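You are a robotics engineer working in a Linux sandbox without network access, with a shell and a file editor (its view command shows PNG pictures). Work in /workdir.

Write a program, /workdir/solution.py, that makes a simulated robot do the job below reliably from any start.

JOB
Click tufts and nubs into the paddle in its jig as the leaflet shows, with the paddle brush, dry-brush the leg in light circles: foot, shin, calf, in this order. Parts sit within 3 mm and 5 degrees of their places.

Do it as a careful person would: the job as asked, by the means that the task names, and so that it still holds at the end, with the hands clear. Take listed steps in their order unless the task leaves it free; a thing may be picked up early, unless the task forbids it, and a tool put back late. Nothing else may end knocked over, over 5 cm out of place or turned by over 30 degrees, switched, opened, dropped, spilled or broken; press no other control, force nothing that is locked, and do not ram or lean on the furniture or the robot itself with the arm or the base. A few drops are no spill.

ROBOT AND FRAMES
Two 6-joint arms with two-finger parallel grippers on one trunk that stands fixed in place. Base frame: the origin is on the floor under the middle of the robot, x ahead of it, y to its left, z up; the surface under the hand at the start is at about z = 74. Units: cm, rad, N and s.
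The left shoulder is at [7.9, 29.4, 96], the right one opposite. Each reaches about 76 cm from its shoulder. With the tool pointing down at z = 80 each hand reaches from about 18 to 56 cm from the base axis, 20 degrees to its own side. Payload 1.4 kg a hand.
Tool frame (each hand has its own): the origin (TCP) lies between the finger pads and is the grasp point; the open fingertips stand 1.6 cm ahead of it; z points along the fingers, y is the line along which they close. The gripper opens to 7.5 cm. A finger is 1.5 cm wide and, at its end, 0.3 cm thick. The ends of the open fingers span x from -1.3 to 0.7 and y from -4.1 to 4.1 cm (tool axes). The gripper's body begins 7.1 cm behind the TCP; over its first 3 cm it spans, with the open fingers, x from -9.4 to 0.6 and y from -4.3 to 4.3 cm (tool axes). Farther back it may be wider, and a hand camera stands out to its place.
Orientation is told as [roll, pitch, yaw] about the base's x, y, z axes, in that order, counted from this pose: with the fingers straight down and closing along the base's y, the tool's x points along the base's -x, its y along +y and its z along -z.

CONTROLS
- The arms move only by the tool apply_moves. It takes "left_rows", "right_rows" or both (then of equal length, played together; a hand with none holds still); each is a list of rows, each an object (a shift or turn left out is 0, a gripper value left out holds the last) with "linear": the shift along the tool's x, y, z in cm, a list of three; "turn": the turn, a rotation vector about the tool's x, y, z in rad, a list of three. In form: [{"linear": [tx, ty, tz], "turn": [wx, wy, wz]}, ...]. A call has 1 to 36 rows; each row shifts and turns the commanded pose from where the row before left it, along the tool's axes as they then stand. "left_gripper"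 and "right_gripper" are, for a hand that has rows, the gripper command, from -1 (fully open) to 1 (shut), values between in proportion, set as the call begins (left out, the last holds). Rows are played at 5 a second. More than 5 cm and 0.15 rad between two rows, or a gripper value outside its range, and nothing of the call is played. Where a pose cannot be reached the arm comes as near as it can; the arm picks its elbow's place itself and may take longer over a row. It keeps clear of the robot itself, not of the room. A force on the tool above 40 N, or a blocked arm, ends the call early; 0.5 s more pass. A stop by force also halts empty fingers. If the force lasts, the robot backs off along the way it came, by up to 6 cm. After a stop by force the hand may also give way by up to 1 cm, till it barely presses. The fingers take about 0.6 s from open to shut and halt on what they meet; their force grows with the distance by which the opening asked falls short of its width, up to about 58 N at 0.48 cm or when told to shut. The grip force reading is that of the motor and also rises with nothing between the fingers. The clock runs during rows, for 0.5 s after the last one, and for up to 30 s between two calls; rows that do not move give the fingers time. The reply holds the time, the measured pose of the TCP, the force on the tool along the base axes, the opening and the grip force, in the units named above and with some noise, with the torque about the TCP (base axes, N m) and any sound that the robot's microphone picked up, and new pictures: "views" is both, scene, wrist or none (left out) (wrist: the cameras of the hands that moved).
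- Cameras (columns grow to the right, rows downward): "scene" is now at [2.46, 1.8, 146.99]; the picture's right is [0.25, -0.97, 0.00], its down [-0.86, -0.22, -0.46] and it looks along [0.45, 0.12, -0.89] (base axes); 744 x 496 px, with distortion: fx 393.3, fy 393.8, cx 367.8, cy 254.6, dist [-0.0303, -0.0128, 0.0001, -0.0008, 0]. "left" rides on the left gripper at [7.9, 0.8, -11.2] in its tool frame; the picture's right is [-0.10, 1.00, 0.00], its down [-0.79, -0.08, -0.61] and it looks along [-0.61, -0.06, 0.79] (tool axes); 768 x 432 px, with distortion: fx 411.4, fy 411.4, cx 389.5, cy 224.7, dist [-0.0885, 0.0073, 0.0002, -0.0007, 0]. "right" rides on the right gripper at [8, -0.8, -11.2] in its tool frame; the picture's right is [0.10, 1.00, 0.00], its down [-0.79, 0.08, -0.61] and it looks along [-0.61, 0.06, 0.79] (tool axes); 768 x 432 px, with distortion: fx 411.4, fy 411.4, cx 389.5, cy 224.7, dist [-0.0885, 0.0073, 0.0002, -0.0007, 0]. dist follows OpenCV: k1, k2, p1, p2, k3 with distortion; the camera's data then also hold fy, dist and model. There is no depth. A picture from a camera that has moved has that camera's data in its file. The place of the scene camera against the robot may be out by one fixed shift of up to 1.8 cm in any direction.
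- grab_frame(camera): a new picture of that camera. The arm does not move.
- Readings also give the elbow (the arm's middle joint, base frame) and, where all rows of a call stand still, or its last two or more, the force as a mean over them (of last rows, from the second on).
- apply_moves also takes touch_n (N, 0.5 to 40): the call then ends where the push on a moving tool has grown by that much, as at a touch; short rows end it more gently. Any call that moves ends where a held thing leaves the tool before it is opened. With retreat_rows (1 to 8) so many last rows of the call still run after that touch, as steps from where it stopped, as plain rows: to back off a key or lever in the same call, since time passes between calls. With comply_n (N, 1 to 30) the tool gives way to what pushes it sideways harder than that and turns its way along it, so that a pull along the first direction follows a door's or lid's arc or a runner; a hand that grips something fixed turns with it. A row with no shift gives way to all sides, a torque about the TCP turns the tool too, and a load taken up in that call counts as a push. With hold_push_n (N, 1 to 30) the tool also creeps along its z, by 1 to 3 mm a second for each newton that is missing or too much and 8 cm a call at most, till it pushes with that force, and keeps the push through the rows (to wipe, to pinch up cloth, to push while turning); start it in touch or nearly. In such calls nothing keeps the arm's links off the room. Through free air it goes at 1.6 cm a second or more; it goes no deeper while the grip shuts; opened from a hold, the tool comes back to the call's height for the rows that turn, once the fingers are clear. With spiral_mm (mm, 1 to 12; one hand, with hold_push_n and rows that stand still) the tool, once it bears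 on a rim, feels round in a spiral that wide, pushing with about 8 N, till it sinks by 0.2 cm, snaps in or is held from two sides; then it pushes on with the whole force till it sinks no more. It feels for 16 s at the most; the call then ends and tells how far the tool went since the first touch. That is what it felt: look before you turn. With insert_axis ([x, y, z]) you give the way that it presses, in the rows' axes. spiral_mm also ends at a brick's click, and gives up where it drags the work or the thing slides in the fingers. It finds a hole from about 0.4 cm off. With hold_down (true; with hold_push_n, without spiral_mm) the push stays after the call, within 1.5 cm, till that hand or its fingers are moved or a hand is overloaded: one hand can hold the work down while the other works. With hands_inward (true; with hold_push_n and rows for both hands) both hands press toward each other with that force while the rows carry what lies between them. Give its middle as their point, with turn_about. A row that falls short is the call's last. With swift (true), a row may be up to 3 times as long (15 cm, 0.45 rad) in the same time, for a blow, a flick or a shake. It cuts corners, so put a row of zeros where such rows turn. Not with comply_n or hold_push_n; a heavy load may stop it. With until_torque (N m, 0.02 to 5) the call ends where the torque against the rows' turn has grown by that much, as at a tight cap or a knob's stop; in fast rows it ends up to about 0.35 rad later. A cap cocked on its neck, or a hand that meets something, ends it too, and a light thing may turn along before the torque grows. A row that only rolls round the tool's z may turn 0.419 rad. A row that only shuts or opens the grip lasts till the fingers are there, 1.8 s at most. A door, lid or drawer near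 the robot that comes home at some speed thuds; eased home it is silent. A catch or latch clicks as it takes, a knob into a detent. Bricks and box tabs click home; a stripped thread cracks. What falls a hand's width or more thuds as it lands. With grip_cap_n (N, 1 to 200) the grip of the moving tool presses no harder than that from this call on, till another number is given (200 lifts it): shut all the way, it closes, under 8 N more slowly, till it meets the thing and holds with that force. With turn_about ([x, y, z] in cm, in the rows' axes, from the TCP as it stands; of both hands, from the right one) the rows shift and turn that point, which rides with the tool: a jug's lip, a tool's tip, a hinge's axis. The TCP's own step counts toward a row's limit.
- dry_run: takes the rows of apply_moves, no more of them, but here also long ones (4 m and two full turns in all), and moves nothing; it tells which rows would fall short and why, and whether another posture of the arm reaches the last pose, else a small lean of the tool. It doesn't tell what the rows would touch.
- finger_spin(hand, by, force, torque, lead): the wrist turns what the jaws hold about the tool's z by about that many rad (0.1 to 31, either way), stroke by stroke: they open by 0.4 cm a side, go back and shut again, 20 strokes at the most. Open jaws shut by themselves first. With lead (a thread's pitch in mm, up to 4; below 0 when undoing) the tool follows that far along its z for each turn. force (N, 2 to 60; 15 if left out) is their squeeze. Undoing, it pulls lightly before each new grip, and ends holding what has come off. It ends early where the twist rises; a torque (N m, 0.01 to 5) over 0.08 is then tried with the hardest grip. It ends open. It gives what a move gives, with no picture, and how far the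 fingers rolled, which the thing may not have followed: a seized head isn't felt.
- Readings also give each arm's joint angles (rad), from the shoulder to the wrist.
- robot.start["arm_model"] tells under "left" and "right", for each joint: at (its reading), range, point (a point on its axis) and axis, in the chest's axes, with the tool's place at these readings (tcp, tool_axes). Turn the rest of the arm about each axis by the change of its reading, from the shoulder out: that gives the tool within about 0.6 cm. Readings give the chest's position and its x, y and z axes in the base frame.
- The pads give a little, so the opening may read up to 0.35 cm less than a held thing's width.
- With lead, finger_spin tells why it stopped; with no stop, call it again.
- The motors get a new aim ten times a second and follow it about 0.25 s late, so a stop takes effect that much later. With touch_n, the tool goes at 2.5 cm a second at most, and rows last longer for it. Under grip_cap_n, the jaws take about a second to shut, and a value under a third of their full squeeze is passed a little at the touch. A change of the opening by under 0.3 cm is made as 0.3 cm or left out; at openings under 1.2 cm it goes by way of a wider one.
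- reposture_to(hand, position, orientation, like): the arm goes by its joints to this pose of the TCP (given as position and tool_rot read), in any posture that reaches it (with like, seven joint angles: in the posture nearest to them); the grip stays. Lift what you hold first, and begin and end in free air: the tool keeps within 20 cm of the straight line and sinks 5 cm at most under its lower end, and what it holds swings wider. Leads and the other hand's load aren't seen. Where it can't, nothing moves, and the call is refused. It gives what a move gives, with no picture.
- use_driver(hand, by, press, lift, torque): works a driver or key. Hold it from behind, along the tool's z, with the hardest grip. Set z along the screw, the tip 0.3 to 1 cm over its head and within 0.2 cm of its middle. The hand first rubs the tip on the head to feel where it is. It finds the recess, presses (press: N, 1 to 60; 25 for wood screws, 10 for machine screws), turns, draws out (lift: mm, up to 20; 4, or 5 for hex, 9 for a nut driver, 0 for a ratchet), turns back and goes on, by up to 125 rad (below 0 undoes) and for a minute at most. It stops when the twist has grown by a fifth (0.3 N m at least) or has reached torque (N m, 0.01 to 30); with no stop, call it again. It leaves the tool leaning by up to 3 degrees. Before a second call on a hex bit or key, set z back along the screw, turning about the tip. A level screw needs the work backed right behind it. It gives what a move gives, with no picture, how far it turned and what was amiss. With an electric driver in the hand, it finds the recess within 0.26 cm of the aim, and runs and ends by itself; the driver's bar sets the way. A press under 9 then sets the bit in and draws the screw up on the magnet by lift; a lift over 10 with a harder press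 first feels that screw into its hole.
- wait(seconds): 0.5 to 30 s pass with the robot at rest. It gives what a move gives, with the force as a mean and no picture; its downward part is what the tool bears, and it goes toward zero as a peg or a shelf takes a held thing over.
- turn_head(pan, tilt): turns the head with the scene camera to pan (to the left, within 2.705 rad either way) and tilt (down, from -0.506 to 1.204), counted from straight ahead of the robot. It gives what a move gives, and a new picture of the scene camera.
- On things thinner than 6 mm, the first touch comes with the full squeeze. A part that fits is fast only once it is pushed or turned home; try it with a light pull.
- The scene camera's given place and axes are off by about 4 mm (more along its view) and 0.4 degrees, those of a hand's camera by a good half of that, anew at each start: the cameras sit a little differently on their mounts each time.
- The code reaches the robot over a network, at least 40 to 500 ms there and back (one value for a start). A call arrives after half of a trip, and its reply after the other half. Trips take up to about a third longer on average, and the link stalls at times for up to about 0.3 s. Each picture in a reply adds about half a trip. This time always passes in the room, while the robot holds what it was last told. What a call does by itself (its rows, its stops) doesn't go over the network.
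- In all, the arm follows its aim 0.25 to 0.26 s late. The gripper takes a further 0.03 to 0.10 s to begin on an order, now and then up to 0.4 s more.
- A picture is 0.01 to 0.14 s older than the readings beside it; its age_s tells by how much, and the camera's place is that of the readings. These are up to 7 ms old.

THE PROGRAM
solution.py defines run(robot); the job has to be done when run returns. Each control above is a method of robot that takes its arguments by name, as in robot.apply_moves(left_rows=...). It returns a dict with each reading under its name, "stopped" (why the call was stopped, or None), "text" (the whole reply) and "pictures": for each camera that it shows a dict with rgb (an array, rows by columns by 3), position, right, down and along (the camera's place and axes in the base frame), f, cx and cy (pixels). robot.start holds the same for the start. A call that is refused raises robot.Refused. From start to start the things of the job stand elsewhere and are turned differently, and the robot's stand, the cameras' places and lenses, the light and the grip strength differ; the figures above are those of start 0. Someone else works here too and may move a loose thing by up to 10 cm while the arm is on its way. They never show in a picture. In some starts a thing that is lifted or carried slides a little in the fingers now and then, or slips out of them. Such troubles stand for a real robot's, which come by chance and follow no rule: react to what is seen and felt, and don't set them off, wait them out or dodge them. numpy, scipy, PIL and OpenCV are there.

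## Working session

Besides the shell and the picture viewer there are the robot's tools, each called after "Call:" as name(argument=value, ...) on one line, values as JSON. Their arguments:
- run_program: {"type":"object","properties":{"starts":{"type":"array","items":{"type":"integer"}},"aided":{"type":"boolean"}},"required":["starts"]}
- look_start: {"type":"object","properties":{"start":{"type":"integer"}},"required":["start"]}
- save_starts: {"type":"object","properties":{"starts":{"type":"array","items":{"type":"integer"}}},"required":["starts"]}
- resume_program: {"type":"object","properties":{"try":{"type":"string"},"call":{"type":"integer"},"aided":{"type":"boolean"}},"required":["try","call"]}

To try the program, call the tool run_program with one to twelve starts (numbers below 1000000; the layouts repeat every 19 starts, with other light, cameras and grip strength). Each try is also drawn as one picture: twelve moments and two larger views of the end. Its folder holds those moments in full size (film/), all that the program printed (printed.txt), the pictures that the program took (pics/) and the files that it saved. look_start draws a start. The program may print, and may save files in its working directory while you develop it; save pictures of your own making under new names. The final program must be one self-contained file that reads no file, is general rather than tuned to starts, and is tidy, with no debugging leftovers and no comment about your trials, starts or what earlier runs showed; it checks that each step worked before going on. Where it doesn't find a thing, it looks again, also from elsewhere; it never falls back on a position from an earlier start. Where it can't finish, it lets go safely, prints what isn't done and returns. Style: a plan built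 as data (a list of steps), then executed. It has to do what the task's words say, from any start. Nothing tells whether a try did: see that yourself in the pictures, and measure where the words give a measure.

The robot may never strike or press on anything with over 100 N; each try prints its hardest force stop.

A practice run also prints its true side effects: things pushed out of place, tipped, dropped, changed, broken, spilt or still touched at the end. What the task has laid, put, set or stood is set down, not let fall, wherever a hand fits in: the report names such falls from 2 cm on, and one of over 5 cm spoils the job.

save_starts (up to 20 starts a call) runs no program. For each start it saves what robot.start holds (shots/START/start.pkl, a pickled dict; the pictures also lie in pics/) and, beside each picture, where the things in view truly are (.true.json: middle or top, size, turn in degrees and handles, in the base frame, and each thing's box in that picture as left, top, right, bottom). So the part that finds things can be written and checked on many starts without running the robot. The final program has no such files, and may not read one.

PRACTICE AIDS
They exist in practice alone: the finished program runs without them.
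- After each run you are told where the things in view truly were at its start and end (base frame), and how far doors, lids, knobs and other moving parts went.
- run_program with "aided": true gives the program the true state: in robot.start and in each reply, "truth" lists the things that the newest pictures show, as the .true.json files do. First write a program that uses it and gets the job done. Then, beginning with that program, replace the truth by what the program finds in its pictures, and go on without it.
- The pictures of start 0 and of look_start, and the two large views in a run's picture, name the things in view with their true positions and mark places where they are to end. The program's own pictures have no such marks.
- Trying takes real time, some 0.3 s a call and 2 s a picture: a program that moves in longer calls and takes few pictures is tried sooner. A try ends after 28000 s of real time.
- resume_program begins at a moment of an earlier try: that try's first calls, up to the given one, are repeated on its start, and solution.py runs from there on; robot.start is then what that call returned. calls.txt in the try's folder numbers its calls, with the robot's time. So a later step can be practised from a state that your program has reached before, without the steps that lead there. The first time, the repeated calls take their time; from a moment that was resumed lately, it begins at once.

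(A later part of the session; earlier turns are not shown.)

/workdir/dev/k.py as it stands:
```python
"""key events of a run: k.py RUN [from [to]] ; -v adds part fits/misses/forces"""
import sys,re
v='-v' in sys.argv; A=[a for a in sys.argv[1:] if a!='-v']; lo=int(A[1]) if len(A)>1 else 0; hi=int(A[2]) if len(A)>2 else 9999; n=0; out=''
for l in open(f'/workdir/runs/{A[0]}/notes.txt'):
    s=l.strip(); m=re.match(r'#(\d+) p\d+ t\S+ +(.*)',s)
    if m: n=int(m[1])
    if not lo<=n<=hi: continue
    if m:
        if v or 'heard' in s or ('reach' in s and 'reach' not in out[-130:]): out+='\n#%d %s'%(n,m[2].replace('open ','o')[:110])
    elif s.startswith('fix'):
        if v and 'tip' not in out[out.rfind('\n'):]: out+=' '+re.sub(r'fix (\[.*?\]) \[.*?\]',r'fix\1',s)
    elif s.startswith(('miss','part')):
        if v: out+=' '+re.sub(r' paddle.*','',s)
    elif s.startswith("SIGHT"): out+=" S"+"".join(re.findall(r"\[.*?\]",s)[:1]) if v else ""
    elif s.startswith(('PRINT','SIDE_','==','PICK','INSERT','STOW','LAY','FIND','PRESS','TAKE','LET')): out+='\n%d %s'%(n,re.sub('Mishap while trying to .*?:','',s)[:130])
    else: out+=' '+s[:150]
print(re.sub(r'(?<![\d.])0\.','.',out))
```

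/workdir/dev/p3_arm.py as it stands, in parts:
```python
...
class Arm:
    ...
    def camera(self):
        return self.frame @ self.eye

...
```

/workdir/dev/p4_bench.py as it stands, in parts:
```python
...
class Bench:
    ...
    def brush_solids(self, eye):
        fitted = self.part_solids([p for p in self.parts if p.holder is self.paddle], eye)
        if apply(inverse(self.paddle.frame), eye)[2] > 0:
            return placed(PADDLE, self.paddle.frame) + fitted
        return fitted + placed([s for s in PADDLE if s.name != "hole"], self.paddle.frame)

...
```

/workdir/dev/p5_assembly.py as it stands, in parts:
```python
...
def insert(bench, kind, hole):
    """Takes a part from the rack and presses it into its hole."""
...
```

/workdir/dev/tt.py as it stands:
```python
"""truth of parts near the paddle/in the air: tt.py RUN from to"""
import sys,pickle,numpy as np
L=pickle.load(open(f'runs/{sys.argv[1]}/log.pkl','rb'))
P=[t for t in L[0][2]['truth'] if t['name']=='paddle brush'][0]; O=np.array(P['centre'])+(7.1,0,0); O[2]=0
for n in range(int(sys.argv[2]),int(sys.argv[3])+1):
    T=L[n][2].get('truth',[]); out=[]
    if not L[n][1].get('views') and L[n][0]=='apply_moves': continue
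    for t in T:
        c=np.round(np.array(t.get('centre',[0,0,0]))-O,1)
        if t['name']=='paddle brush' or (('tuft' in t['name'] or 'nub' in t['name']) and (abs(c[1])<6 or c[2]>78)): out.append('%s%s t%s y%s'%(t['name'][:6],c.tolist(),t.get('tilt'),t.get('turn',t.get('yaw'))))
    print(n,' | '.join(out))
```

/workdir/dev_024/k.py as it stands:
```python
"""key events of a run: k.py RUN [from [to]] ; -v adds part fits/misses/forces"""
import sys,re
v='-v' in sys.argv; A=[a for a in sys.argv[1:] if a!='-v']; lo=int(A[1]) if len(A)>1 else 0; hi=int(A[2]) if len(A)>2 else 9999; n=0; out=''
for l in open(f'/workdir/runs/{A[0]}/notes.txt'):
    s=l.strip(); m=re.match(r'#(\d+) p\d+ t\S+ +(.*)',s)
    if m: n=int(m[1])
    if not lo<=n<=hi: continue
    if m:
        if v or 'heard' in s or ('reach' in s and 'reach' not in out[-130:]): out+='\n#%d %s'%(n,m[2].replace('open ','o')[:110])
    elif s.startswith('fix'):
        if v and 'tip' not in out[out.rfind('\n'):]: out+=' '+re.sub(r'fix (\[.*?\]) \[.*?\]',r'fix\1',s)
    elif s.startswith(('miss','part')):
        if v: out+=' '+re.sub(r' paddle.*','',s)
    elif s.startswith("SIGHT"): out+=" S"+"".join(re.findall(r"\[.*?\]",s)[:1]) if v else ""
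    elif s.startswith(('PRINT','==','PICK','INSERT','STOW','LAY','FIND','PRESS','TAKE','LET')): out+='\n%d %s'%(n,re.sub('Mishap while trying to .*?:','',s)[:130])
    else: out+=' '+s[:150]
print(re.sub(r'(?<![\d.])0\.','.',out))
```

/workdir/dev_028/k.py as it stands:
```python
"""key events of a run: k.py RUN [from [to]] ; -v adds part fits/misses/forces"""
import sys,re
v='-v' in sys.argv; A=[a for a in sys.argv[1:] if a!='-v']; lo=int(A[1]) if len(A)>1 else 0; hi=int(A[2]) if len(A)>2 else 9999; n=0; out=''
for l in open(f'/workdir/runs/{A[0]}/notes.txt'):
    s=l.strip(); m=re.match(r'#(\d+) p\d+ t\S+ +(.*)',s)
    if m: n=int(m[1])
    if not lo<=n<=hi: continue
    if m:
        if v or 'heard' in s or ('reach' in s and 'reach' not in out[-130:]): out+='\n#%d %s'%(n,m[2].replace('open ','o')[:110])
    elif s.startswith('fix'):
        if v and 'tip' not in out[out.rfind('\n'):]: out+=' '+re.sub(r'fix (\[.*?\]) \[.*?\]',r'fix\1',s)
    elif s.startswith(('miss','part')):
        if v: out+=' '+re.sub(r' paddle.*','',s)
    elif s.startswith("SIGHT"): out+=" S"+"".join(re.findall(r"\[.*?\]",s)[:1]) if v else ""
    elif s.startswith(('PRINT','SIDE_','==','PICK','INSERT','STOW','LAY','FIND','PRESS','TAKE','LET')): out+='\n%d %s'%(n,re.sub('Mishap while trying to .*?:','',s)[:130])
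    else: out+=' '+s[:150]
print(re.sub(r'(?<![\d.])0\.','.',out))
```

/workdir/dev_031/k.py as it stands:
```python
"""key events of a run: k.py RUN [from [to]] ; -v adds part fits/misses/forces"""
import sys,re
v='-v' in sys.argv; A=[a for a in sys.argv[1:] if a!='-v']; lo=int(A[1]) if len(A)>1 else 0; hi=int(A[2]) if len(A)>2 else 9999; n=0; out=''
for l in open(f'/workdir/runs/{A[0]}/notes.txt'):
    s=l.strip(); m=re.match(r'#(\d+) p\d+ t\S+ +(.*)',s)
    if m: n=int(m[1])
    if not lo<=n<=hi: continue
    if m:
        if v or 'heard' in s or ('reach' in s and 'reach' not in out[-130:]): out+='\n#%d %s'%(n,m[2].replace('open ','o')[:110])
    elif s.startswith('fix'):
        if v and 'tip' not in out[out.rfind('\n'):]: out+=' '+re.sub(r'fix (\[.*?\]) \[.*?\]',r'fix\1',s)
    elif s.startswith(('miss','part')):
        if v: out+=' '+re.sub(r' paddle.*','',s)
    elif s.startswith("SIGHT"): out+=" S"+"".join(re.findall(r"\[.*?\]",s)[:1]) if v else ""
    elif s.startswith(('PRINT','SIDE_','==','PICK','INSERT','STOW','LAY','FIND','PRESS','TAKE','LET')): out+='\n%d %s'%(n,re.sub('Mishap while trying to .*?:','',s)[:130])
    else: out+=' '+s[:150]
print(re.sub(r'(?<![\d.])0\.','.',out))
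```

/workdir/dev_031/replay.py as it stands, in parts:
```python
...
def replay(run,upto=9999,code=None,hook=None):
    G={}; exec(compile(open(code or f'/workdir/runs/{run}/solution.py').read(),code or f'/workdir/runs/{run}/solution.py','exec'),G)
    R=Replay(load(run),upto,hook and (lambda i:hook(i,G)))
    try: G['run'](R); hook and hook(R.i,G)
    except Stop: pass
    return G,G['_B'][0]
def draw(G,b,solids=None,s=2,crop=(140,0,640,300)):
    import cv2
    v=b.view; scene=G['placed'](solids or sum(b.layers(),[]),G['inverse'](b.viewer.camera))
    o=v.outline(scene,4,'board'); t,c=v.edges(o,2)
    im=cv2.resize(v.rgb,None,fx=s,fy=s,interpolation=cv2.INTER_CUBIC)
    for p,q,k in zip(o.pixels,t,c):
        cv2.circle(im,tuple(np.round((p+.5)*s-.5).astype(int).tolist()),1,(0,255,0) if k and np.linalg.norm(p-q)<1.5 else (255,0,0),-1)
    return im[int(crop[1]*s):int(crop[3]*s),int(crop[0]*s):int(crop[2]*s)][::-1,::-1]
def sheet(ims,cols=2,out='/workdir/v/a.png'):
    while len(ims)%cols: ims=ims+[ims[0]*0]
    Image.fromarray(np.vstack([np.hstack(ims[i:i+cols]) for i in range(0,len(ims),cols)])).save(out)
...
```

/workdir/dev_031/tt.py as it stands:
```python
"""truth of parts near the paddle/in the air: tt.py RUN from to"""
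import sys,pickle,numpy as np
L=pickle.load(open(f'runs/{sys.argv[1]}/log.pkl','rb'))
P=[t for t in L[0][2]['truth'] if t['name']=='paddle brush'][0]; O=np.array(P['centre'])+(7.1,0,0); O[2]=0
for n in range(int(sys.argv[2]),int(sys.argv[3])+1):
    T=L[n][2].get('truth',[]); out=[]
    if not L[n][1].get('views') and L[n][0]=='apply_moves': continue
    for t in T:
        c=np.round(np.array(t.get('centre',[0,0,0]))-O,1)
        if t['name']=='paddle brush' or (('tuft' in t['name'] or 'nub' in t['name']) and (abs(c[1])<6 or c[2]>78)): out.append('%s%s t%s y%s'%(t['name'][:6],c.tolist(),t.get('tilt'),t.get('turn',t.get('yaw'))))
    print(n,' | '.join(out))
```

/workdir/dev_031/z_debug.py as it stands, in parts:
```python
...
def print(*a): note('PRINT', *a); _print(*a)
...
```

```bash
cd /workdir; for s in 200 204 208 217; do echo "=== $s"; python3 dev/k.py 033_start$s 180 500 | grep -n "PRINT\|DROP\|WAY\|LAY\|== " | cut -c1-170 | sed -e 's/sup .*TRUTH/.../' | head -40; done
```

```text
=== 200
2:182 == see where the leg lies now
3:184 == take the brush
4:184 TAKE_BRUSH WAY True False [.00 .00 1.00] -15.5 .4 0 TRUTH [49.7, 5.8, 77.4] 0 [76.6, 78.2] dir [1.00 -.05 .00] mine [-6.80 .23 77.40] .0 [1.00 -.05 .00] GRIP [.03 -
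5:189 == turn the bristles down
8:205 == drop DROP RECOVER
9:211 == hold
11:211 FIND_STRAY_BRUSH HEAD [-11.00 -11.00 78.20] -2.97 1.0 TRUTH [52.3, -4.6, 77.4] 0 [76.6, 78.2] dir [-.99 -.14 .00] mine [-4.15 -9.84 77.55] .5 [-.99 -.14 .01] WAY F
12:217 PRINT  the left hand missed the handle. RECOVER
13:222 == hold
15:222 FIND_STRAY_BRUSH HEAD [-11.00 -10.50 78.20] -3.05 1.0 TRUTH [52.4, -4.9, 77.4] 0 [76.6, 78.2] dir [-.99 -.12 .00] mine [-4.05 -10.11 77.56] .4 [-.99 -.12 .01] WAY 
16:228 PRINT  the left hand missed the handle. RECOVER
17:233 == hold
19:233 FIND_STRAY_BRUSH HEAD [-11.00 -11.00 78.20] -3.05 1.0 TRUTH [52.5, -5.1, 77.4] 0 [76.6, 78.2] dir [-.99 -.12 .00] mine [-3.98 -10.31 77.52] .5 [-.99 -.11 .01] WAY 
20:239 PRINT  the left hand missed the handle. RECOVER
21:244 == hold
23:244 FIND_STRAY_BRUSH HEAD [-10.50 -11.50 78.20] 3.05 1.0 TRUTH [52.9, -6.9, 77.4] 0 [76.6, 78.2] dir [-.99 .12 .00] mine [-3.52 -12.17 77.52] .2 [-.99 .12 .00] WAY Fal
24:251 LAY_BRUSH LOOK FAILED .68 TRUTH [38.4, 1.8, 77.3] 7 [75.2, 79.5] dir [.76 .64 -.09] mine [-18.43 -3.36 77.38] 1.1 [.79 .61 -.02]
26:256 FIND_STRAY_BRUSH HEAD [-12.50 1.00 78.20] .61 1.0 TRUTH [38.4, 1.8, 77.3] 7 [75.2, 79.5] dir [.76 .64 -.09] mine [-18.07 -3.40 77.49] 6.4 [.77 .64 -.08] WAY True F
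29:279 == drop DROP RECOVER
30:285 == hold
32:285 FIND_STRAY_BRUSH HEAD [-10.50 -4.00 78.20] -2.88 1.0 TRUTH [52.0, 3.5, 79.1] 160 [75.6, 82.5] dir [-.95 -.28 .12] mine [-4.44 -1.72 79.22] 159.9 [-.95 -.29 .10] WA
35:308 == brush the foot FLAKY foot 13.76 [13.8, 9.2, 1.0] TRUTH [43.5, 15.3, 88.8] 178 [87.6, 90.0] dir [.26 -.96 -.04] mine [-12.87 9.66 88.45] 178.3 [.28 -.96 -.03] TO
36:321 == brush the shin FLAKY shin 18.65 [8.2, 18.7, 22.9] TRUTH [42.9, 25.6, 89.1] 177 [87.6, 90.6] dir [.53 -.84 -.05] mine [-13.50 19.95 88.71] 178.0 [.54 -.84 -.03] 
37:333 == brush the calf FLAKY calf 24.62 [6.1, 1.1, 24.6] TRUTH [45.9, 37.8, 89.1] 177 [87.7, 90.6] dir [.76 -.64 -.05] mine [-10.52 32.32 88.74] 178.9 [.75 -.66 -.02] T
38:344 == turn the bristles up
41:362 == put the brush back BRUSH True .95 [.01 -.02 .00 -.22 .01 -.14] TRUTH [48.8, 5.5, 87.7] 1 [86.6, 88.7] dir [1.00 .00 -.02] mine [-7.45 .32 87.65] .8 [1.00 -.00 -
42:371 == make sure that all parts are still in
43:371 == take the hands away
44:372 PRINT Done.
=== 204
2:184 == hold
4:184 FIND_STRAY_BRUSH HEAD [-.50 -7.00 78.20] -2.44 1.0 TRUTH [49.7, 17.5, 79.0] 108 [72.2, 85.8] dir [-.81 -.54 .22] mine [3.36 -2.83 79.07] 107.9 [-.81 -.54 .22] WAY F
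5:191 LAY_BRUSH TRUTH [40.9, 19.3, 78.8] 180 [78.0, 79.6] dir [-.99 .10 .00] mine [-5.56 -.59 80.09] 145.8 [-.95 .31 .00]
7:195 FIND_STRAY_BRUSH HEAD [-12.50 .00 78.20] 3.05 1.0 TRUTH [40.9, 19.3, 78.8] 180 [78.0, 79.6] dir [-.99 .10 .00] mine [-5.53 -.95 78.89] 179.7 [-.99 .12 -.00] WAY Fal
10:220 == drop DROP RECOVER
11:226 == hold
13:226 FIND_STRAY_BRUSH HEAD [-7.00 -9.50 78.20] -2.79 1.0 TRUTH [52.0, 16.0, 78.8] 110 [71.5, 86.0] dir [-.92 -.29 .26] mine [5.60 -4.25 78.89] 110.6 [-.92 -.29 .25] WAY
14:233 LAY_BRUSH TRUTH [40.9, 20.3, 78.8] 180 [78.0, 79.6] dir [-1.00 -.02 .00] mine [-5.68 -.59 80.22] 145.4 [-.95 .31 .00]
16:237 FIND_STRAY_BRUSH HEAD [-12.00 .00 78.20] 3.14 1.0 TRUTH [40.9, 20.3, 78.8] 180 [78.0, 79.6] dir [-1.00 -.02 .00] mine [-5.49 .07 78.89] 179.8 [-1.00 .00 .00] WAY F
19:262 == brush the foot FLAKY foot 18.79 [18.8, 27.9, 1.6] TRUTH [34.7, 28.6, 89.0] 178 [87.7, 90.3] dir [.59 -.80 -.03] mine [-11.34 8.18 88.51] 177.6 [.58 -.81 -.03] T
20:275 == brush the shin FLAKY shin 22.46 [9.5, 22.5, 28.9] TRUTH [35.6, 39.0, 88.9] 176 [87.2, 90.7] dir [.83 -.55 -.07] mine [-10.47 18.77 88.53] 177.9 [.82 -.58 -.04] 
21:286 == brush the calf FLAKY calf 29.46 [.5, 1.7, 29.5] TRUTH [38.9, 52.1, 89.0] 177 [87.4, 90.6] dir [.95 -.32 -.05] mine [-7.09 31.92 88.64] 177.8 [.94 -.33 -.04] TOU
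22:297 == turn the bristles up
25:313 == put the brush back BRUSH True .97 [-.05 -.03 -.07 .48 .03 -.20] TRUTH [38.5, 20.4, 87.1] 2 [85.9, 88.4] dir [1.00 -.02 -.04] mine [-7.83 .19 87.10] 1.7 [1.00 -.
26:322 PRINT  the brush doesn't lie flat in its jig. RECOVER
27:327 == put the brush back
29:327 FIND_STRAY_BRUSH HEAD [1.50 -.50 78.20] .0 1.0 TRUTH [40.4, 19.7, 77.8] 7 [76.2, 79.3] dir [1.00 .00 .02] mine [-6.03 -.51 77.82] 7.7 [1.00 -.00 .03] WAY True Fals
30:343 PRINT  the brush doesn't lie flat in its jig. RECOVER
31:347 == put the brush back
33:347 FIND_STRAY_BRUSH HEAD [1.50 -.50 78.20] .0 1.0 TRUTH [40.3, 19.8, 77.8] 7 [76.2, 79.3] dir [1.00 .00 .02] mine [-6.06 -.45 77.81] 7.8 [1.00 -.00 .02] WAY True Fals
34:363 == make sure that all parts are still in
35:363 == take the hands away
36:364 PRINT Done.
=== 208
3:190 == drop DROP RECOVER
4:196 == hold
6:196 FIND_STRAY_BRUSH HEAD [-3.00 -7.00 78.20] -2.97 1.0 TRUTH [49.7, 9.5, 80.0] 180 [79.2, 80.8] dir [-.99 -.16 .00] mine [3.31 -5.90 80.07] 179.5 [-.99 -.16 -.00] WAY 
9:218 == drop DROP RECOVER
10:224 == hold
13:243 PRINT  the head camera doesn't find what it looks for. RECOVER
14:247 == hold
17:266 PRINT  the head camera doesn't find what it looks for. RECOVER
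18:270 == hold
21:289 PRINT  the head camera doesn't find what it looks for. RECOVER
22:293 == hold
25:312 PRINT  the head camera doesn't find what it looks for.
27:319 PRINT Not done: hold; brush the foot; brush the shin; brush the calf; turn the bristles up; put the brush back; make sure that all
=== 217
2:180 == drop DROP RECOVER
3:186 == hold
5:186 FIND_STRAY_BRUSH HEAD [-6.00 -13.50 78.20] -2.27 1.0 TRUTH [48.2, 16.8, 79.7] 100 [73.9, 85.4] dir [-.69 -.71 .14] mine [-3.20 -8.47 79.73] 100.2 [-.70 -.70 .13] WA
6:193 LAY_BRUSH TRUTH [46.2, 25.7, 78.8] 180 [78.0, 79.6] dir [-1.00 .09 .00] mine [-5.57 .85 80.51] 146.4 [-.99 .11 -.00]
8:197 FIND_STRAY_BRUSH HEAD [-12.00 1.00 78.20] 3.05 1.0 TRUTH [46.2, 25.7, 78.8] 180 [78.0, 79.6] dir [-1.00 .09 .00] mine [-5.22 .44 78.89] 179.7 [-1.00 .09 .00] WAY Fa
11:221 == drop DROP RECOVER
12:227 == hold
14:227 FIND_STRAY_BRUSH HEAD [-4.50 -13.00 78.20] -2.62 1.0 TRUTH [50.6, 15.6, 79.1] 100 [72.2, 86.1] dir [-.90 -.36 .23] mine [-.74 -9.71 79.07] 100.6 [-.90 -.37 .23] WA
15:234 LAY_BRUSH
18:238 FIND_STRAY_BRUSH HEAD [-12.50 3.50 78.20] 3.05 1.0 TRUTH [45.6, 28.2, 78.8] 180 [78.0, 79.6] dir [-1.00 .09 .00] mine [-5.77 2.89 78.82] 179.0 [-1.00 .08 .00] WAY 
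19:246 PRINT  stopped in row 6 (left hand): the held thing left the tool. RECOVER
20:251 == hold
22:251 FIND_STRAY_BRUSH HEAD [-12.00 3.50 78.20] 3.05 1.0 TRUTH [46.6, 27.9, 78.8] 180 [78.0, 79.6] dir [-1.00 .07 .00] mine [-4.88 2.63 78.92] 179.2 [-1.00 .07 .00] WAY 
23:259 PRINT  stopped in row 5 (left hand): the held thing left the tool. RECOVER
24:263 == hold
26:263 FIND_STRAY_BRUSH HEAD [-9.00 3.00 78.20] 3.14 1.0 TRUTH [48.6, 27.4, 80.6] 172 [77.9, 83.3] dir [-.99 .09 -.14] mine [-2.67 2.13 80.58] 172.1 [-.99 .08 -.14] WAY F
29:285 == brush the foot FLAKY foot 18.66 [18.7, 22.7, .7] TRUTH [40.6, 32.7, 89.1] 178 [87.9, 90.3] dir [.66 -.75 -.03] mine [-10.44 7.43 88.67] 178.6 [.68 -.74 -.02] TO
30:297 == brush the shin FLAKY shin 22.04 [1.4, 22.0, 24.9] TRUTH [41.1, 44.0, 89.3] 177 [87.8, 90.8] dir [.85 -.52 -.05] mine [-9.96 18.85 88.93] 178.4 [.86 -.52 -.03] T
31:308 == brush the calf FLAKY calf 26.11 [.5, 1.7, 26.1] TRUTH [44.1, 57.4, 89.5] 178 [88.2, 90.7] dir [.95 -.33 -.02] mine [-7.11 32.24 89.09] 178.6 [.95 -.32 -.02] TOU
32:320 == turn the bristles up
35:335 == put the brush back BRUSH True .95 [-.03 .01 .02 .65 -.07 .24] TRUTH [43.5, 24.9, 87.7] 1 [86.6, 88.8] dir [1.00 -.04 -.02] mine [-7.76 -.30 87.65] 1.0 [1.00 -.0
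36:344 == make sure that all parts are still in
37:344 == take the hands away
38:345 PRINT Done.
```

```bash
cd /workdir; python3 dev/k.py 033_start204 313 323 -v | cut -c1-300; python3 dev/tt.py 033_start204 314 322 | cut -c1-200; echo; python3 dev/k.py 033_start217 239 260 -v | sed -e 's/sup [-0-9. ]\{40,\}/.../' | cut -c1-330
```

```text
#313 R25 o4.72 F[-1.8, 1.6, -1.2]
313 == put the brush back
#314 L10 o2.32 F[2.6, -1.1, .3] fix[-.01 .32 .38] tip [-15.80 .29 85.95] sup .84 BRUSH True .97 [-.05 -.03 -.07 .48 .03 -.20] TRUTH [38.5, 20.4, 87.1] 2 [85.9, 88.4] dir [1.00 -.02 -.04] mine [-7.83 .19 87.10] 1.7 [1.00 -.02 -.03]
#315 L9 o2.32 F[-.1, 1.4, 1.1] fix[.11 .17 .07] tip [-15.54 .26 80.87] sup .8 BRUSH True .98 [.01 .00 -.01 -.04 -.03 .01] TRUTH [38.8, 20.3, 82.0] 2 [80.8, 83.2] dir [1.00 .00 -.04] mine [-7.57 .25 82.05] 1.3 [1.00 -.01 -.02] miss [.55 -.24 -.99]
#316 L9 o2.32 F[.4, -.1, .9]
#317 grab_frame fix[-.14 .18 .26] tip [-15.13 .18 80.10] sup .85 miss [.14 -.13 -1.53]
#318 L8 o2.32 F[-1.8, 1.0, -1.1] miss [.05 -.09 -.84]
#319 L3 o2.32 F[.3, 1.4, -.1] miss [-.09 .15 -1.50]
#320 L4 o2.32 F[-1.4, .3, 3.5]
#321 L1 o4.73 F[.0, .6, 1.3]
#322 L8 o4.73 F[-.2, -.4, .4] fix[.25 -.45 -.33] tip [-5.63 -.62 86.55] sup .86 BRUSH True .87 [1.10 -.42 .35 -7.55 -.72 -.11] TRUTH [40.4, 19.7, 77.8] 7 [76.2, 79.3] dir [1.00 .00 .02] mine [-5.89 -.53 77.79] 7.6 [1.00 -.01 .01]
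322 PRINT  the brush doesn't lie flat in its jig. RECOVER
#323 L1 o5.72 F[-.7, -.4, -.4]
314 massag[-0.8, 0.0, 88.3] t2 y-41.0 | massag[-3.0, 0.1, 88.3] t2 y-63.0 | dark b[-1.9, -2.4, 88.6] t2 y-75.0 | pale b[-4.1, 1.8, 88.7] t2 y-59.0 | dark b[-1.9, 2.5, 88.6] t2 y-33.0 | pale b[-4.1, -1
315 massag[-0.5, 0.0, 83.2] t2 y-41.0 | massag[-2.7, 0.0, 83.2] t2 y-63.0 | dark b[-1.6, -2.5, 83.5] t2 y-74.0 | pale b[-3.8, 1.8, 83.6] t2 y-58.0 | dark b[-1.6, 2.5, 83.6] t2 y-32.0 | pale b[-3.8, -1
317 massag[0.1, -0.2, 82.2] t1 y-41.0 | massag[-2.1, -0.2, 82.3] t1 y-63.0 | dark b[-1.0, -2.7, 82.6] t1 y-74.0 | pale b[-3.2, 1.5, 82.6] t1 y-58.0 | dark b[-1.0, 2.3, 82.6] t1 y-32.0 | pale b[-3.2, -
322 massag[3.2, -0.4, 79.3] t7 y-52.0 | massag[1.0, -0.4, 79.3] t7 y-41.0 | massag[-1.2, -0.4, 79.2] t7 y-63.0 | pale b[5.9, -0.3, 79.7] t7 y-62.0 | dark b[-0.1, -2.8, 79.9] t7 y-74.0 | pale b[-2.3, 1


#239 L13 o4.71 F[-3.0, -1.8, -1.4]
#240 turn_head HEAD [-12.50 3.50 78.20] 3.05 1.0
#241 L8 o7.50 F[-1.4, -.8, 1.3] fix[-.49 -.09 .22] tip [-16.95 2.94 89.44] ...TRUTH [45.6, 28.2, 78.8] 180 [78.0, 79.6] dir [-1.00 .09 .00] mine [-5.77 2.89 78.82] 179.0 [-1.00 .08 .00] WAY False False [.00 -.00 -1.00] -17.6 -.2 0
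#242 L8 o4.71 F[-8.5, .2, -.7] fix[.71 -.11 -.21] tip [6.37 1.65 84.49] sup .58 BRUSH True .91 [-.58 .08 .44 -.02 .09 .51] TRUTH [45.6, 28.2, 78.8] 180 [78.0, 79.6] dir [-1.00 .09 .00] mine [-5.18 2.94 78.38] 179.0 [-1.00 .09 .00]
#243 L4 o4.71 F[3.1, -.5, 1.1] fix[-.11 -.22 -.27] tip [5.67 1.45 78.87] sup .69 BRUSH True .87 [-.33 -.09 .21 -.04 .10 .55] TRUTH [45.6, 28.2, 78.8] 180 [78.0, 79.6] dir [-1.00 .09 .00] mine [-4.86 2.84 78.17] 179.0 [-1.00 .10 .01] miss [.31 .26 -2.12]
#244 L5 o4.71 F[-5.9, -.1, .9] TRUTH [45.6, 28.2, 78.8] 180 [78.0, 79.6] dir [-1.00 .09 .00] mine [-4.86 2.84 78.17] 179.0 [-1.00 .10 .01]
#245 L2 o2.33 F[-7.0, .6, -.1] GRIP [-.19 .00 -.07 .00 .60 -.00]
#246 L6 o.00 F[.6, .1, -1.6] stopped in row 6 (left hand): the held thing left the tool; the commanded pose is n
246 PRINT  stopped in row 6 (left hand): the held thing left the tool. RECOVER
#247 L1 o.99 F[-1.7, -.1, -1.4]
#248 L6 o.99 F[2.1, -.4, -1.1]
#249 L10 o.99 F[1.7, 1.7, 1.7]
#250 R1 o6.73 F[.8, -.1, -.5]
#251 turn_head
251 == hold
251 TAKE_BRUSH
251 FIND_STRAY_BRUSH
#252 turn_head HEAD [-12.00 3.50 78.20] 3.05 1.0
#253 L8 o7.50 F[-.3, -.6, 1.2] fix[-.67 .35 .54] tip [-16.79 3.66 90.64] ...TRUTH [46.6, 27.9, 78.8] 180 [78.0, 79.6] dir [-1.00 .07 .00] mine [-4.88 2.63 78.92] 179.2 [-1.00 .07 .00] WAY False False [.00 -.00 -1.00] -15.9 -.2 0
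#254 L8 o4.71 F[-7.7, .7, -.8] fix[.49 -.01 -.12] tip [5.26 2.10 85.36] sup .6 BRUSH True .96 [-.63 -.07 .51 -.02 .00 .14] TRUTH [46.6, 27.9, 78.8] 180 [78.0, 79.6] dir [-1.00 .07 .00] mine [-4.25 2.51 78.41] 179.2 [-1.00 .07 .00]
#255 L4 o4.71 F[-.2, .6, 1.2] fix[.03 -.13 -.29] tip [4.70 1.82 79.85] sup .59 BRUSH True .93 [-.25 -.04 .18 -.01 -.13 1.13] TRUTH [46.6, 27.9, 78.8] 180 [78.0, 79.6] dir [-1.00 .07 .00] mine [-4.01 2.51 78.22] 179.3 [-1.00 .09 .00] miss [.45 -.21 -3.11]
#256 L6 o4.71 F[-5.4, -.1, .4] TRUTH [46.6, 27.9, 78.8] 180 [78.0, 79.6] dir [-1.00 .07 .00] mine [-4.01 2.51 78.22] 179.3 [-1.00 .09 .00]
#257 L2 o2.33 F[4.8, 3.4, 3.1] GRIP [-.16 .00 .03 .00 .54 -.00]
#258 L6 o2.33 F[-.6, -.7, -2.9] fix[.44 .02 -.44] tip [6.31 1.71 80.63] sup .62 BRUSH True .75 [.19 .07 -.14 .15 .25 .63] TRUTH [46.9, 28.1, 82.9] 179 [81.9, 83.9] dir [-1.00 .09 -.02] mine [-3.10 2.93 82.60] 177.3 [-.99 .12 .03]
#259 L15 o.00 F[.4, -.7, 1.1] stopped in row 5 (left hand): the held thing left the tool; the commanded pose is 
259 PRINT  stopped in row 5 (left hand): the held thing left the tool. RECOVER
#260 L1 o.99 F[.3, -.7, .4]
```

```bash
cd /workdir; python3 dev/k.py 033_start200 212 218 -v | sed -e 's/sup [-0-9. ]\{40,\}/.../' | cut -c1-330;  python3 dev/k.py 033_start208 224 232 -v | cut -c1-430; cat dev/p7_leg.py dev/p9_plan.py
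```

```text
#212 turn_head HEAD [-11.00 -11.00 78.20] -2.97 1.0
#213 L14 o7.50 F[-2.9, 3.4, -.5] fix[.06 -.35 .02] tip [-12.76 -3.98 89.84] ...TRUTH [52.3, -4.6, 77.4] 0 [76.6, 78.2] dir [-.99 -.14 .00] mine [-4.15 -9.84 77.55] .5 [-.99 -.14 .01] WAY False True [.00 .00 1.00] -9.5 -.4 .4
#214 L10 o4.69 F[1.1, -2.2, 1.5] fix[.27 -.05 .00] tip [-.94 -9.98 85.01] sup .8 BRUSH True .82 [-.26 .21 -.37 .04 -.58 1.75] TRUTH [52.3, -4.6, 77.4] 0 [76.6, 78.2] dir [-.99 -.14 .00] mine [-3.86 -10.10 77.21] 1.0 [-.99 -.17 .02]
#215 L4 o4.69 F[4.7, -2.3, -1.6] fix[-.23 .38 -.10] tip [-1.30 -9.59 79.80] sup .69 BRUSH True .68 [.10 -.09 .23 1.36 -.87 -.63] TRUTH [52.3, -4.6, 77.4] 0 [76.6, 78.2] dir [-.99 -.14 .00] mine [-3.99 -10.02 77.49] 2.0 [-.99 -.16 .03] miss [.42 -.52 -2.62]
#216 L6 o4.69 F[-6.3, 4.2, 1.5] TRUTH [52.3, -4.6, 77.4] 0 [76.6, 78.2] dir [-.99 -.14 .00] mine [-3.99 -10.02 77.49] 2.0 [-.99 -.16 .03]
#217 L2 o2.69 F[-4.1, 4.1, .5]
217 PRINT  the left hand missed the handle. RECOVER
#218 L1 o3.69 F[-5.6, 4.7, 2.2]

#224 turn_head
224 == hold
224 TAKE_BRUSH
224 FIND_STRAY_BRUSH
#225 turn_head HEAD [-10.50 -1.50 78.20] -1.22 1.0
#226 L10 o7.50 F[-.1, .0, 3.0] fix[.01 .16 -.12] tip [-17.44 6.50 89.38] sup .77 .27 .19 .15 .16 .13 .26 .18 .20 .20 .27 .22 .25 .23 .24 .17 .18 .45 .37 .43 .44 .44 .43 .27 .37 .25 .27 .27 .30 .27 .27 .25 .17 .21 .20 .19 .21 .20 .17 .18 .12 .18 .15 .21 .20 .20 .22 .24 .24
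#227 L13 o7.50 F[-1.7, -1.7, -.5]
#228 turn_head HEAD [-10.50 -1.50 78.20] -1.22 1.0
#229 L16 o7.50 F[-.5, 1.9, .0] fix[-.00 .10 -.05] tip [-17.54 6.44 89.53] sup .74 .25 .21 .26 .24 .19 .23 .20 .17 .20 .23 .19 .27 .23 .27 .20 .19 .40 .37 .45 .45 .41 .45 .28 .37 .21 .27 .18 .29 .23 .27 .29 .25 .21 .20 .22 .24 .16 .23 .16 .19 .17 .17 .15 .18 .22 .15 .19 .24
#230 L13 o7.50 F[-.5, -1.3, -2.0]
#231 turn_head HEAD [-10.50 -1.50 78.20] -1.22 1.0
#232 L16 o7.50 F[-3.0, .0, -1.6] fix[.01 -.05 -.01] tip [-17.21 6.34 89.59] sup .79 .24 .20 .16 .21 .19 .22 .15 .22 .25 .24 .21 .24 .18 .19 .15 .12 .44 .38 .44 .46 .42 .46 .23 .38 .23 .19 .29 .28 .26 .25 .22 .22 .19 .20 .18 .16 .16 .20 .18 .16 .15 .16 .23 .17 .21 .22 .18 .20
# ---------------------------------------------------------------- brushing the leg

BRISTLES = np.array([0.5, 0, HEIGHT["pale"] - PEG])    # the middle of their ends, in the paddle's frame
CIRCLE = 5.6                                           # the label asks for over 4 cm across
LIGHT_FORCES = (2.5, 3.0, 3.0, 3.5, 3.5)               # round after round; the label allows 8 N


def fit_leg(bench, leg, reaches):
    """Corrects where the leg lies, and how the hand stands above it, from the newest picture."""
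    arm = bench.viewer
    tool, shown = arm.frame, pose()
    for reach in reaches:
        fit = bench.fit(placed(LEG, shown @ leg), tool, (1, 0.04), reach, front=bench.layers()[2], spacing=6.0)
        shown = fit.frame @ inverse(tool) @ shown
    if fit.support > 0.65:
        seen = shown @ leg
        bench.leg = pose((*seen[:2, 3], SKIN_Z), rot(UP * heading_of(seen[:3, 0])))
        arm.correct(bench.leg @ inverse(seen) @ tool)
    return fit.support > 0.65


def look_at_leg(bench):
    arm = bench.left
    bench.view, bench.viewer = bench.link.view(arm.side), arm
    return fit_leg(bench, bench.leg, (12, 6)) or fit_leg(bench, bench.leg, (33, 12, 6))


def speckle(bench, patch):
    """How speckled a patch is in the newest hand picture; bare skin is smooth."""
    steps = np.arange(-1.2, 1.3, 0.2)
    grid = np.stack(np.meshgrid(steps, steps, [0]), -1)[:, :, 0] + PATCHES[patch]
    light = bench.view.sample(bench.view.project(apply(inverse(bench.viewer.camera) @ bench.leg, grid)))[..., 0]
    return np.percentile(np.abs(np.diff(light)), 85) / light.mean()


def brushing(bench, patch, height, aside=(0, 0)):
    """The brush's pose with its bristles level, so high above a patch and so far beside it."""
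    spot = apply(bench.leg, PATCHES[patch])
    axes = rot(UP * (bench.left.bearing(spot) - 1.05)) @ FACE_DOWN
    return pose(spot + UP * height + axes @ ((*aside, 0) - BRISTLES), axes)


def find_leg(bench):
    for view, board in overviews(bench):
        bench.leg = leg_in(view, board)
        if bench.leg is not None:
            return


def hold_over_foot(bench):
    """The way between the leg and the hands' meeting place leads through here."""
    carry(bench, brushing(bench, "foot", 14, (5, 0)), 0.8).play()


def inspect(bench, patch):
    """Holds the brush aside to look at a patch; True if it is flaky."""
    for attempt in range(3):
        if attempt:
            find_leg(bench)
        carry(bench, brushing(bench, patch, 7 + 2 * attempt, (10, 6))).pause().play(views="wrist")
        if look_at_leg(bench):
            return speckle(bench, patch) > 0.06
    raise Failed("the hand camera doesn't find the leg")


def touch_skin(bench, start, sag):
    """Lowers the brush till the skin holds it back, and so learns how it is pitched in the hand."""
    arm, brush = bench.left, bench.paddle
    for height in np.arange(2.0, -4.1, -0.5):
        arm.step_to(arm.joints_for(raised(start, height) @ inverse(brush.offset))[0] + sag)
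        arm.pause().play()
        reached = apply(brush.frame, BRISTLES)[2] - SKIN_Z
        if reached - height > 0.45:
            lever = np.cross(arm.frame[:3, 1], apply(brush.frame, BRISTLES) - arm.frame[:3, 3])[2]
            brush.offset = pose(axes=rot([0, -reached / lever, 0])) @ brush.offset
            return
    raise Failed("the bristles don't meet the skin")


def brush_patch(bench, patch):
    """Brushes a patch in circles till its flakes are gone."""
    arm, brush = bench.left, bench.paddle

    def on_circle(angle, height=0.0):
        return pose(rot(UP * angle)[:, 0] * CIRCLE / 2) @ brushing(bench, patch, height)

    hold_brush(bench, BACK_GRIP)
    inspect(bench, patch)
    for force in LIGHT_FORCES:
        carry(bench, on_circle(0, 5)).pause()
        carry(bench, on_circle(0, 3), 0.3).pause().play(views="wrist")
        if not look_at_leg(bench):
            arm.rise(4)
            inspect(bench, patch)
            continue
        sag = arm.aim - arm.joints
        touch_skin(bench, on_circle(0), sag)
        for angle in np.linspace(0, 8 * np.pi, 72):
            push = force * (0.5 * rot(UP * angle)[:, 1] - UP)
            arm.step_to(arm.joints_for(on_circle(angle) @ inverse(brush.offset))[0] + sag
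                        + arm.strain(push, apply(brush.offset, BRISTLES)))
        arm.play()
        arm.rise(5)
        if not inspect(bench, patch):
            return
    raise Failed("the flakes don't come off")




# ---------------------------------------------------------------- the plan

ATTEMPTS = 6
PLAN = (
    [("check the hand cameras", find_cameras, ()), ("find the board", find_board, ()), ("find the leg", find_leg, ())]
    + [(f"check the {side} hand against the board", survey, (side,)) for side in ("right", "left")]
    + [(f"click a {kind} part into the {hole} hole", click_in, (kind, hole)) for kind, hole in LEAFLET]
    + [("see where the leg lies now", find_leg, ()),
       ("take the brush", hold_brush, (FACE_GRIP,)),
       ("turn the bristles down", hold_brush, (BACK_GRIP,))]
    + [(f"brush the {patch}", brush_patch, (patch,)) for patch in ("foot", "shin", "calf")]
    + [("turn the bristles up", hold_brush, (FACE_GRIP,)),
       ("put the brush back", put_back, ()),
       ("make sure that all parts are still in", click_in, LEAFLET[-1]),
       ("take the hands away", clear_hands, ())]
)


def carry_out(bench, title, step, arguments):
    """Does a step, anew after a mishap; False if it can't be done."""
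    for attempt in range(ATTEMPTS):
        try:
            if attempt:
                recover(bench)
            if attempt > 1 and bench.paddle.holder:     # it may have slid in the fingers
                lay_brush_down(bench)
            step(bench, *arguments)
            return True
        except Failed as mishap:
            print(f"Mishap while trying to {title}: {mishap}.")
    return False


def run(robot):
    bench = Bench(robot)
    for index, entry in enumerate(PLAN):
        if not carry_out(bench, *entry):
            let_go(bench)
            print("Not done: " + "; ".join(title for title, _, _ in PLAN[index:]) + ".")
            return
    print("Done.")
```

```bash
cd /workdir; grep -l "lie flat" runs/*/printed.txt | tr '\n' ' '; grep -l "put the brush back" runs/0[12][0-9]*/printed.txt runs/03*/printed.txt | wc -l;  python3 dev/replay.py 1 1.3 full 033_start208:226; cat dev/an47.py | head -40
```

```text
runs/023_start102/printed.txt runs/033_start204/printed.txt 36
# poses of the recorded fallen brushes
exec(open('dev/an45.py').read().split("if __name__")[0])
def go2(d):
    view=setup(d); g=globals(); g['overviews']=lambda b:[(view,inverse(d['cam']))]; g['hover']=g['park']=lambda *a,**k:0
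    find_stray_brush(b); return f"{d['run'][1:3]}_{d['run'][9:]}:{d['call']} t{d['truth']['tilt']}",b.paddle.frame,d['base'],d['leg']
from multiprocessing import Pool
E=[d for d in D if (d['run'][9:],d['call']) in (('39',223),('45',239),('48',215),('54',203),('200',220),('201',226),('202',222),('204',227),('205',215),('207',242),('208',224),('217',186))]
with Pool(2) as p: pickle.dump(p.map(go2,E),open('dev/fallen.pkl','wb'))
```

View /workdir/v/a.png

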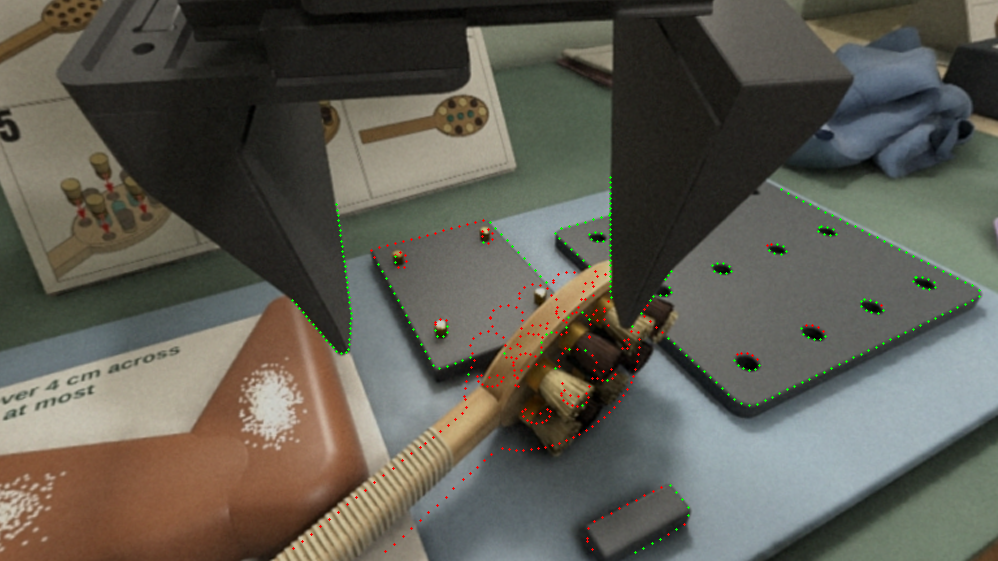

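```bash
cd /workdir; cat > dev/an49.py <<'E'
import sys; sys.path.insert(0,'dev')
from replay import *
np.set_printoptions(precision=2,suppress=True)
ims=[]
def hook(i,G):
    pass
G,b=replay('033_start208',226)
print(b.paddle.frame)
ims.append(draw(G,b,b.brush_solids(b.left.camera[:3,3])+b.left.fingers,2,(100,0,600,300)))
fit=b.fit(b.brush_solids(b.left.camera[:3,3]),b.paddle.frame,(0.5,0.03),6,front=b.left.fingers)
print(fit.support,fit.samples,{(k if isinstance(k,str) else k.kind+str(id(k)%97)):round(v,2) for k,v in fit.by_name.items()})
sheet(ims,1)
E
python3 dev/an49.py 2>&1 | tail -8; python3 dev/tt.py 033_start208 226 226 | cut -c1-900; cat dev/p2_vision.py
```

```text
[[0.32 0.95 -0.02 -9.69]
 [-0.95 0.32 0.05 -1.14]
 [0.05 0.00 1.00 77.30]
 [0.00 0.00 0.00 1.00]]
0.1398963730569948 235 {'nub65': np.float64(0.6), 'dark23': np.float64(0.07), 'dark14': np.float64(0.0), 'pale29': np.float64(0.0), 'nub49': np.float64(0.0), 'dark87': np.float64(0.0), 'handle': np.float64(0.0), 'pale26': np.float64(0.11), 'paddle': np.float64(0.14), 'nub73': np.float64(0.12), 'pale33': np.float64(0.08), 'pale69': np.float64(0.17), 'cord': np.float64(0.27), 'dark38': np.float64(0.04), 'pale43': np.float64(0.19)}
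226 massag[-11.1, -3.7, 79.4] t100 y-59.0 | massag[-12.5, 0.5, 79.0] t100 y-63.0 | massag[-11.8, -1.6, 79.2] t100 y-54.0 | pale b[-10.5, -6.3, 79.5] t100 y-55.0 | dark b[-13.0, -0.6, 81.5] t100 y-28.0 | pale b[-12.9, 1.4, 77.2] t100 y-4.0 | dark b[-11.3, -5.0, 81.2] t100 y-44.0 | pale b[-12.2, -2.9, 81.7] t100 y-57.0 | dark b[-12.0, -0.7, 76.6] t100 y-50.0 | pale b[-13.5, 1.4, 80.5] t100 y-54.0 | dark b[-10.6, -5.1, 77.6] t100 y96.0 | pale b[-11.2, -3.0, 76.7] t100 y-62.0 | paddle[-12.8, 5.5, 78.8] t100 y-5.0
# ---------------------------------------------------------------- fitting outlines to pictures

CHANNELS = np.array([[0.25, 0.25, 0.25], [0.7, 0, -0.7], [0.45, -0.9, 0.45]], np.float32)
EDGE = 3.0    # the slope of colour, per pixel, from which an edge counts

# Samples of a model's visible outlines, with the change of colour expected across each.
Outline = namedtuple("Outline", "points pixels normals contrast trust owner")
# A fitted pose, the share of the outline that was found, that share by name, the count of samples.
Fit = namedtuple("Fit", "frame support by_name samples")
support = attrgetter("support")


class View:
    """A picture with its distortion taken out."""

    def __init__(self, picture):
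        self.focal = np.array([picture["f"], picture.get("fy", picture["f"])])
        self.centre = np.array([picture["cx"], picture["cy"]])
        matrix = np.array([[self.focal[0], 0, self.centre[0]], [0, self.focal[1], self.centre[1]], [0, 0, 1]])
        self.rgb = cv2.undistort(np.ascontiguousarray(picture["rgb"], np.uint8), matrix,
                                 np.array(picture.get("dist", np.zeros(5)), float))
        self.size = np.array(self.rgb.shape[1::-1])
        axes = np.array([picture["right"], picture["down"], picture["along"]], float).T
        self.frame = pose(picture["position"], Rotation.from_matrix(axes).as_matrix())
        self.colours = cv2.GaussianBlur(cv2.transform(self.rgb.astype(np.float32), CHANNELS), (0, 0), 0.9)

    def project(self, points):
        return points[..., :2] / points[..., 2:] * self.focal + self.centre

    def rays(self, pixels):
        flat = (np.asarray(pixels, float) - self.centre) / self.focal
        return np.concatenate([flat, np.ones(flat.shape[:-1] + (1,))], -1)

    def inside(self, pixels, margin=5):
        return np.all((pixels >= margin) & (pixels < self.size - margin), -1)

    def sample(self, pixels):
        return cv2.remap(self.colours, pixels.astype(np.float32), None, cv2.INTER_LINEAR,
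                         borderMode=cv2.BORDER_REPLICATE)

    def paint(self, solids):
        """Paints solids (camera frame, hindmost first): who owns each pixel, and their hulls."""
        owners = np.full(self.rgb.shape[:2], len(solids), np.uint8)
        hulls = {}
        for index, solid in enumerate(solids):
            points = solid.points[solid.points[:, 2] > 1.5]
            if len(points) < 3:
                continue
            pixels = self.project(points)
            if np.any(pixels.max(0) < 0) or np.any(pixels.min(0) > self.size):
                continue
            hull = cv2.convexHull(pixels.astype(np.float32), returnPoints=False)[:, 0]
            cv2.fillConvexPoly(owners, np.round(pixels[hull] * 8).astype(np.int32), index, shift=3)
            hulls[index] = points[np.r_[hull, hull[0]]]
        return owners, hulls

    def outline(self, solids, spacing, backdrop):
        owners, hulls = self.paint(solids)
        rows = [np.zeros((0, 6))]
        for index, corners in hulls.items():
            if not solids[index].trust:
                continue
            pixels = self.project(corners)
            sides = np.diff(pixels, axis=0)
            lengths = norm(sides, axis=1) + 1e-9
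            along = np.r_[0, np.cumsum(lengths)]
            at = np.arange(0.5, along[-1], spacing / solids[index].trust ** 0.5)
            side = np.searchsorted(along, at) - 1
            share = ((at - along[side]) / lengths[side])[:, None]
            near, far = (1 - share) / corners[side, 2:], share / corners[side + 1, 2:]
            points = (near * corners[side] + far * corners[side + 1]) / (near + far)
            normals = sides[side, ::-1] * (1, -1) / lengths[side, None]
            rows.append(np.c_[points, normals, np.full(len(at), index)])
        rows = np.vstack(rows)
        rows = rows[self.inside(self.project(rows[:, :3]))]
        points, normals, owner = rows[:, :3], rows[:, 3:5], rows[:, 5].astype(int)
        pixels = self.project(points)
        inner, outer, beyond = (owners[tuple(np.round(pixels + normals * step).astype(int).T[::-1])]
                                for step in (-2, 2, 4))
        colours = np.array([COLOUR[s.colour] for s in solids] + [COLOUR[backdrop]]) @ CHANNELS.T
        contrast = colours[outer] - colours[owner]
        strength = norm(contrast, axis=1)
        keep = (inner == owner) & (strength > 25)
        for other in (outer, beyond):
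            keep &= (other < owner) | (other == len(solids))
        trust = np.array([s.trust for s in solids])[owner]
        return Outline(points[keep], pixels[keep], normals[keep],
                       contrast[keep] / strength[keep, None], trust[keep], owner[keep])

    def best_shift(self, outline, reach):
        """The shift in the picture that lays the outline on most edges."""
        pick = slice(None, None, 1 + len(outline.pixels) // 250)
        steps = np.arange(-reach, reach + 1, 3.0)
        shifts = np.stack(np.meshgrid(steps, steps), -1).reshape(-1, 2)
        at, across = outline.pixels[pick, None] + shifts, 2.5 * outline.normals[pick, None]
        change = np.einsum("nsc,nc->ns", self.sample(at + across) - self.sample(at - across), outline.contrast[pick])
        score = outline.trust[pick] @ np.clip(change, -10, 35)
        return shifts[np.argmax(score * (1 - 0.1 * (norm(shifts, axis=1) / reach) ** 2))]

    def edges(self, outline, reach, shift=0):
        """The best edge on each sample's normal, and whether it is a clear one."""
        steps = np.arange(-reach - 2, reach + 3.0)
        start = outline.pixels + shift
        profile = np.einsum("nsc,nc->ns", self.sample(start[:, None] + outline.normals[:, None] * steps[:, None]),
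                            outline.contrast)
        slope = (profile[:, 2:] - profile[:, :-2]) / 2
        before, here, after = slope[:, :-2], slope[:, 1:-1], slope[:, 2:]
        merit = np.where((here >= before) & (here > after), here, 0) / (1 + (steps[2:-2] / reach) ** 2)
        best = np.arange(len(start)), merit.argmax(1)
        bend = np.minimum(before[best] - 2 * here[best] + after[best], -1e-3)
        offset = steps[2:-2][best[1]] + np.clip(0.5 * (before[best] - after[best]) / bend, -1, 1)
        return start + outline.normals * offset[:, None], (merit[best] > 0) & (here[best] > EDGE)

    def fit(self, solids, guess, freedom, reach=0, behind=(), front=(), spacing=4.0, backdrop="board"):
        """Fits a rigid model's pose (camera frame). The columns of freedom are the changes of
        the guess to be expected; behind and front are other solids, in the camera frame."""
        amounts = np.zeros(freedom.shape[1])
        frame = guess
        for stage, width in enumerate((7, 5, 3, 2)):
            scene = masking(behind) + placed(solids, frame) + masking(front)
            outline = self.outline(scene, spacing, backdrop)
            if len(outline.pixels) < 8:
                return Fit(guess, 0.0, {}, 0)
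            shift = self.best_shift(outline, reach) if reach and stage == 0 else 0
            targets, clear = self.edges(outline, width, shift)
            own = apply(inverse(frame), outline.points)
            for scale in (50.0, width / 2, width / 3, width / 3)[min(stage, 1):]:
                points = apply(frame, own)
                misses = np.sum((targets - self.project(points)) * outline.normals, 1)
                sideways = outline.normals * self.focal / points[:, 2:]
                pull = np.c_[sideways, -np.sum(sideways * points[:, :2], 1) / points[:, 2]]
                slopes = np.c_[pull, np.cross(points - frame[:3, 3], pull)] @ freedom
                weighted = slopes.T * (clear * outline.trust / (1 + (misses / scale) ** 2))
                amounts += np.linalg.solve(weighted @ slopes + np.eye(len(amounts)), weighted @ misses - amounts)
                frame = moved(guess, freedom @ amounts)
        found = clear & (np.abs(misses) < 1.5)
        names = [scene[index].name for index in outline.owner]
        by_name = {name: found[[other == name for other in names]].mean() for name in set(names)}
        return Fit(frame, float(np.average(found, weights=outline.trust)), by_name, len(found))


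def leeway(shift, turn, axes=np.eye(3), lever=(0, 0, 0)):
    """Freedom for View.fit: shifts along and turns about the axes; lever leads from the
    turns' pivot to the model's origin."""
    turns = axes * turn
    return np.block([[axes * shift, np.cross(turns.T, lever).T], [np.zeros((3, 3)), turns]])


def far_first(solids, eye):
    return sorted(solids, key=lambda s: -norm(s.points.mean(0) - eye))
```

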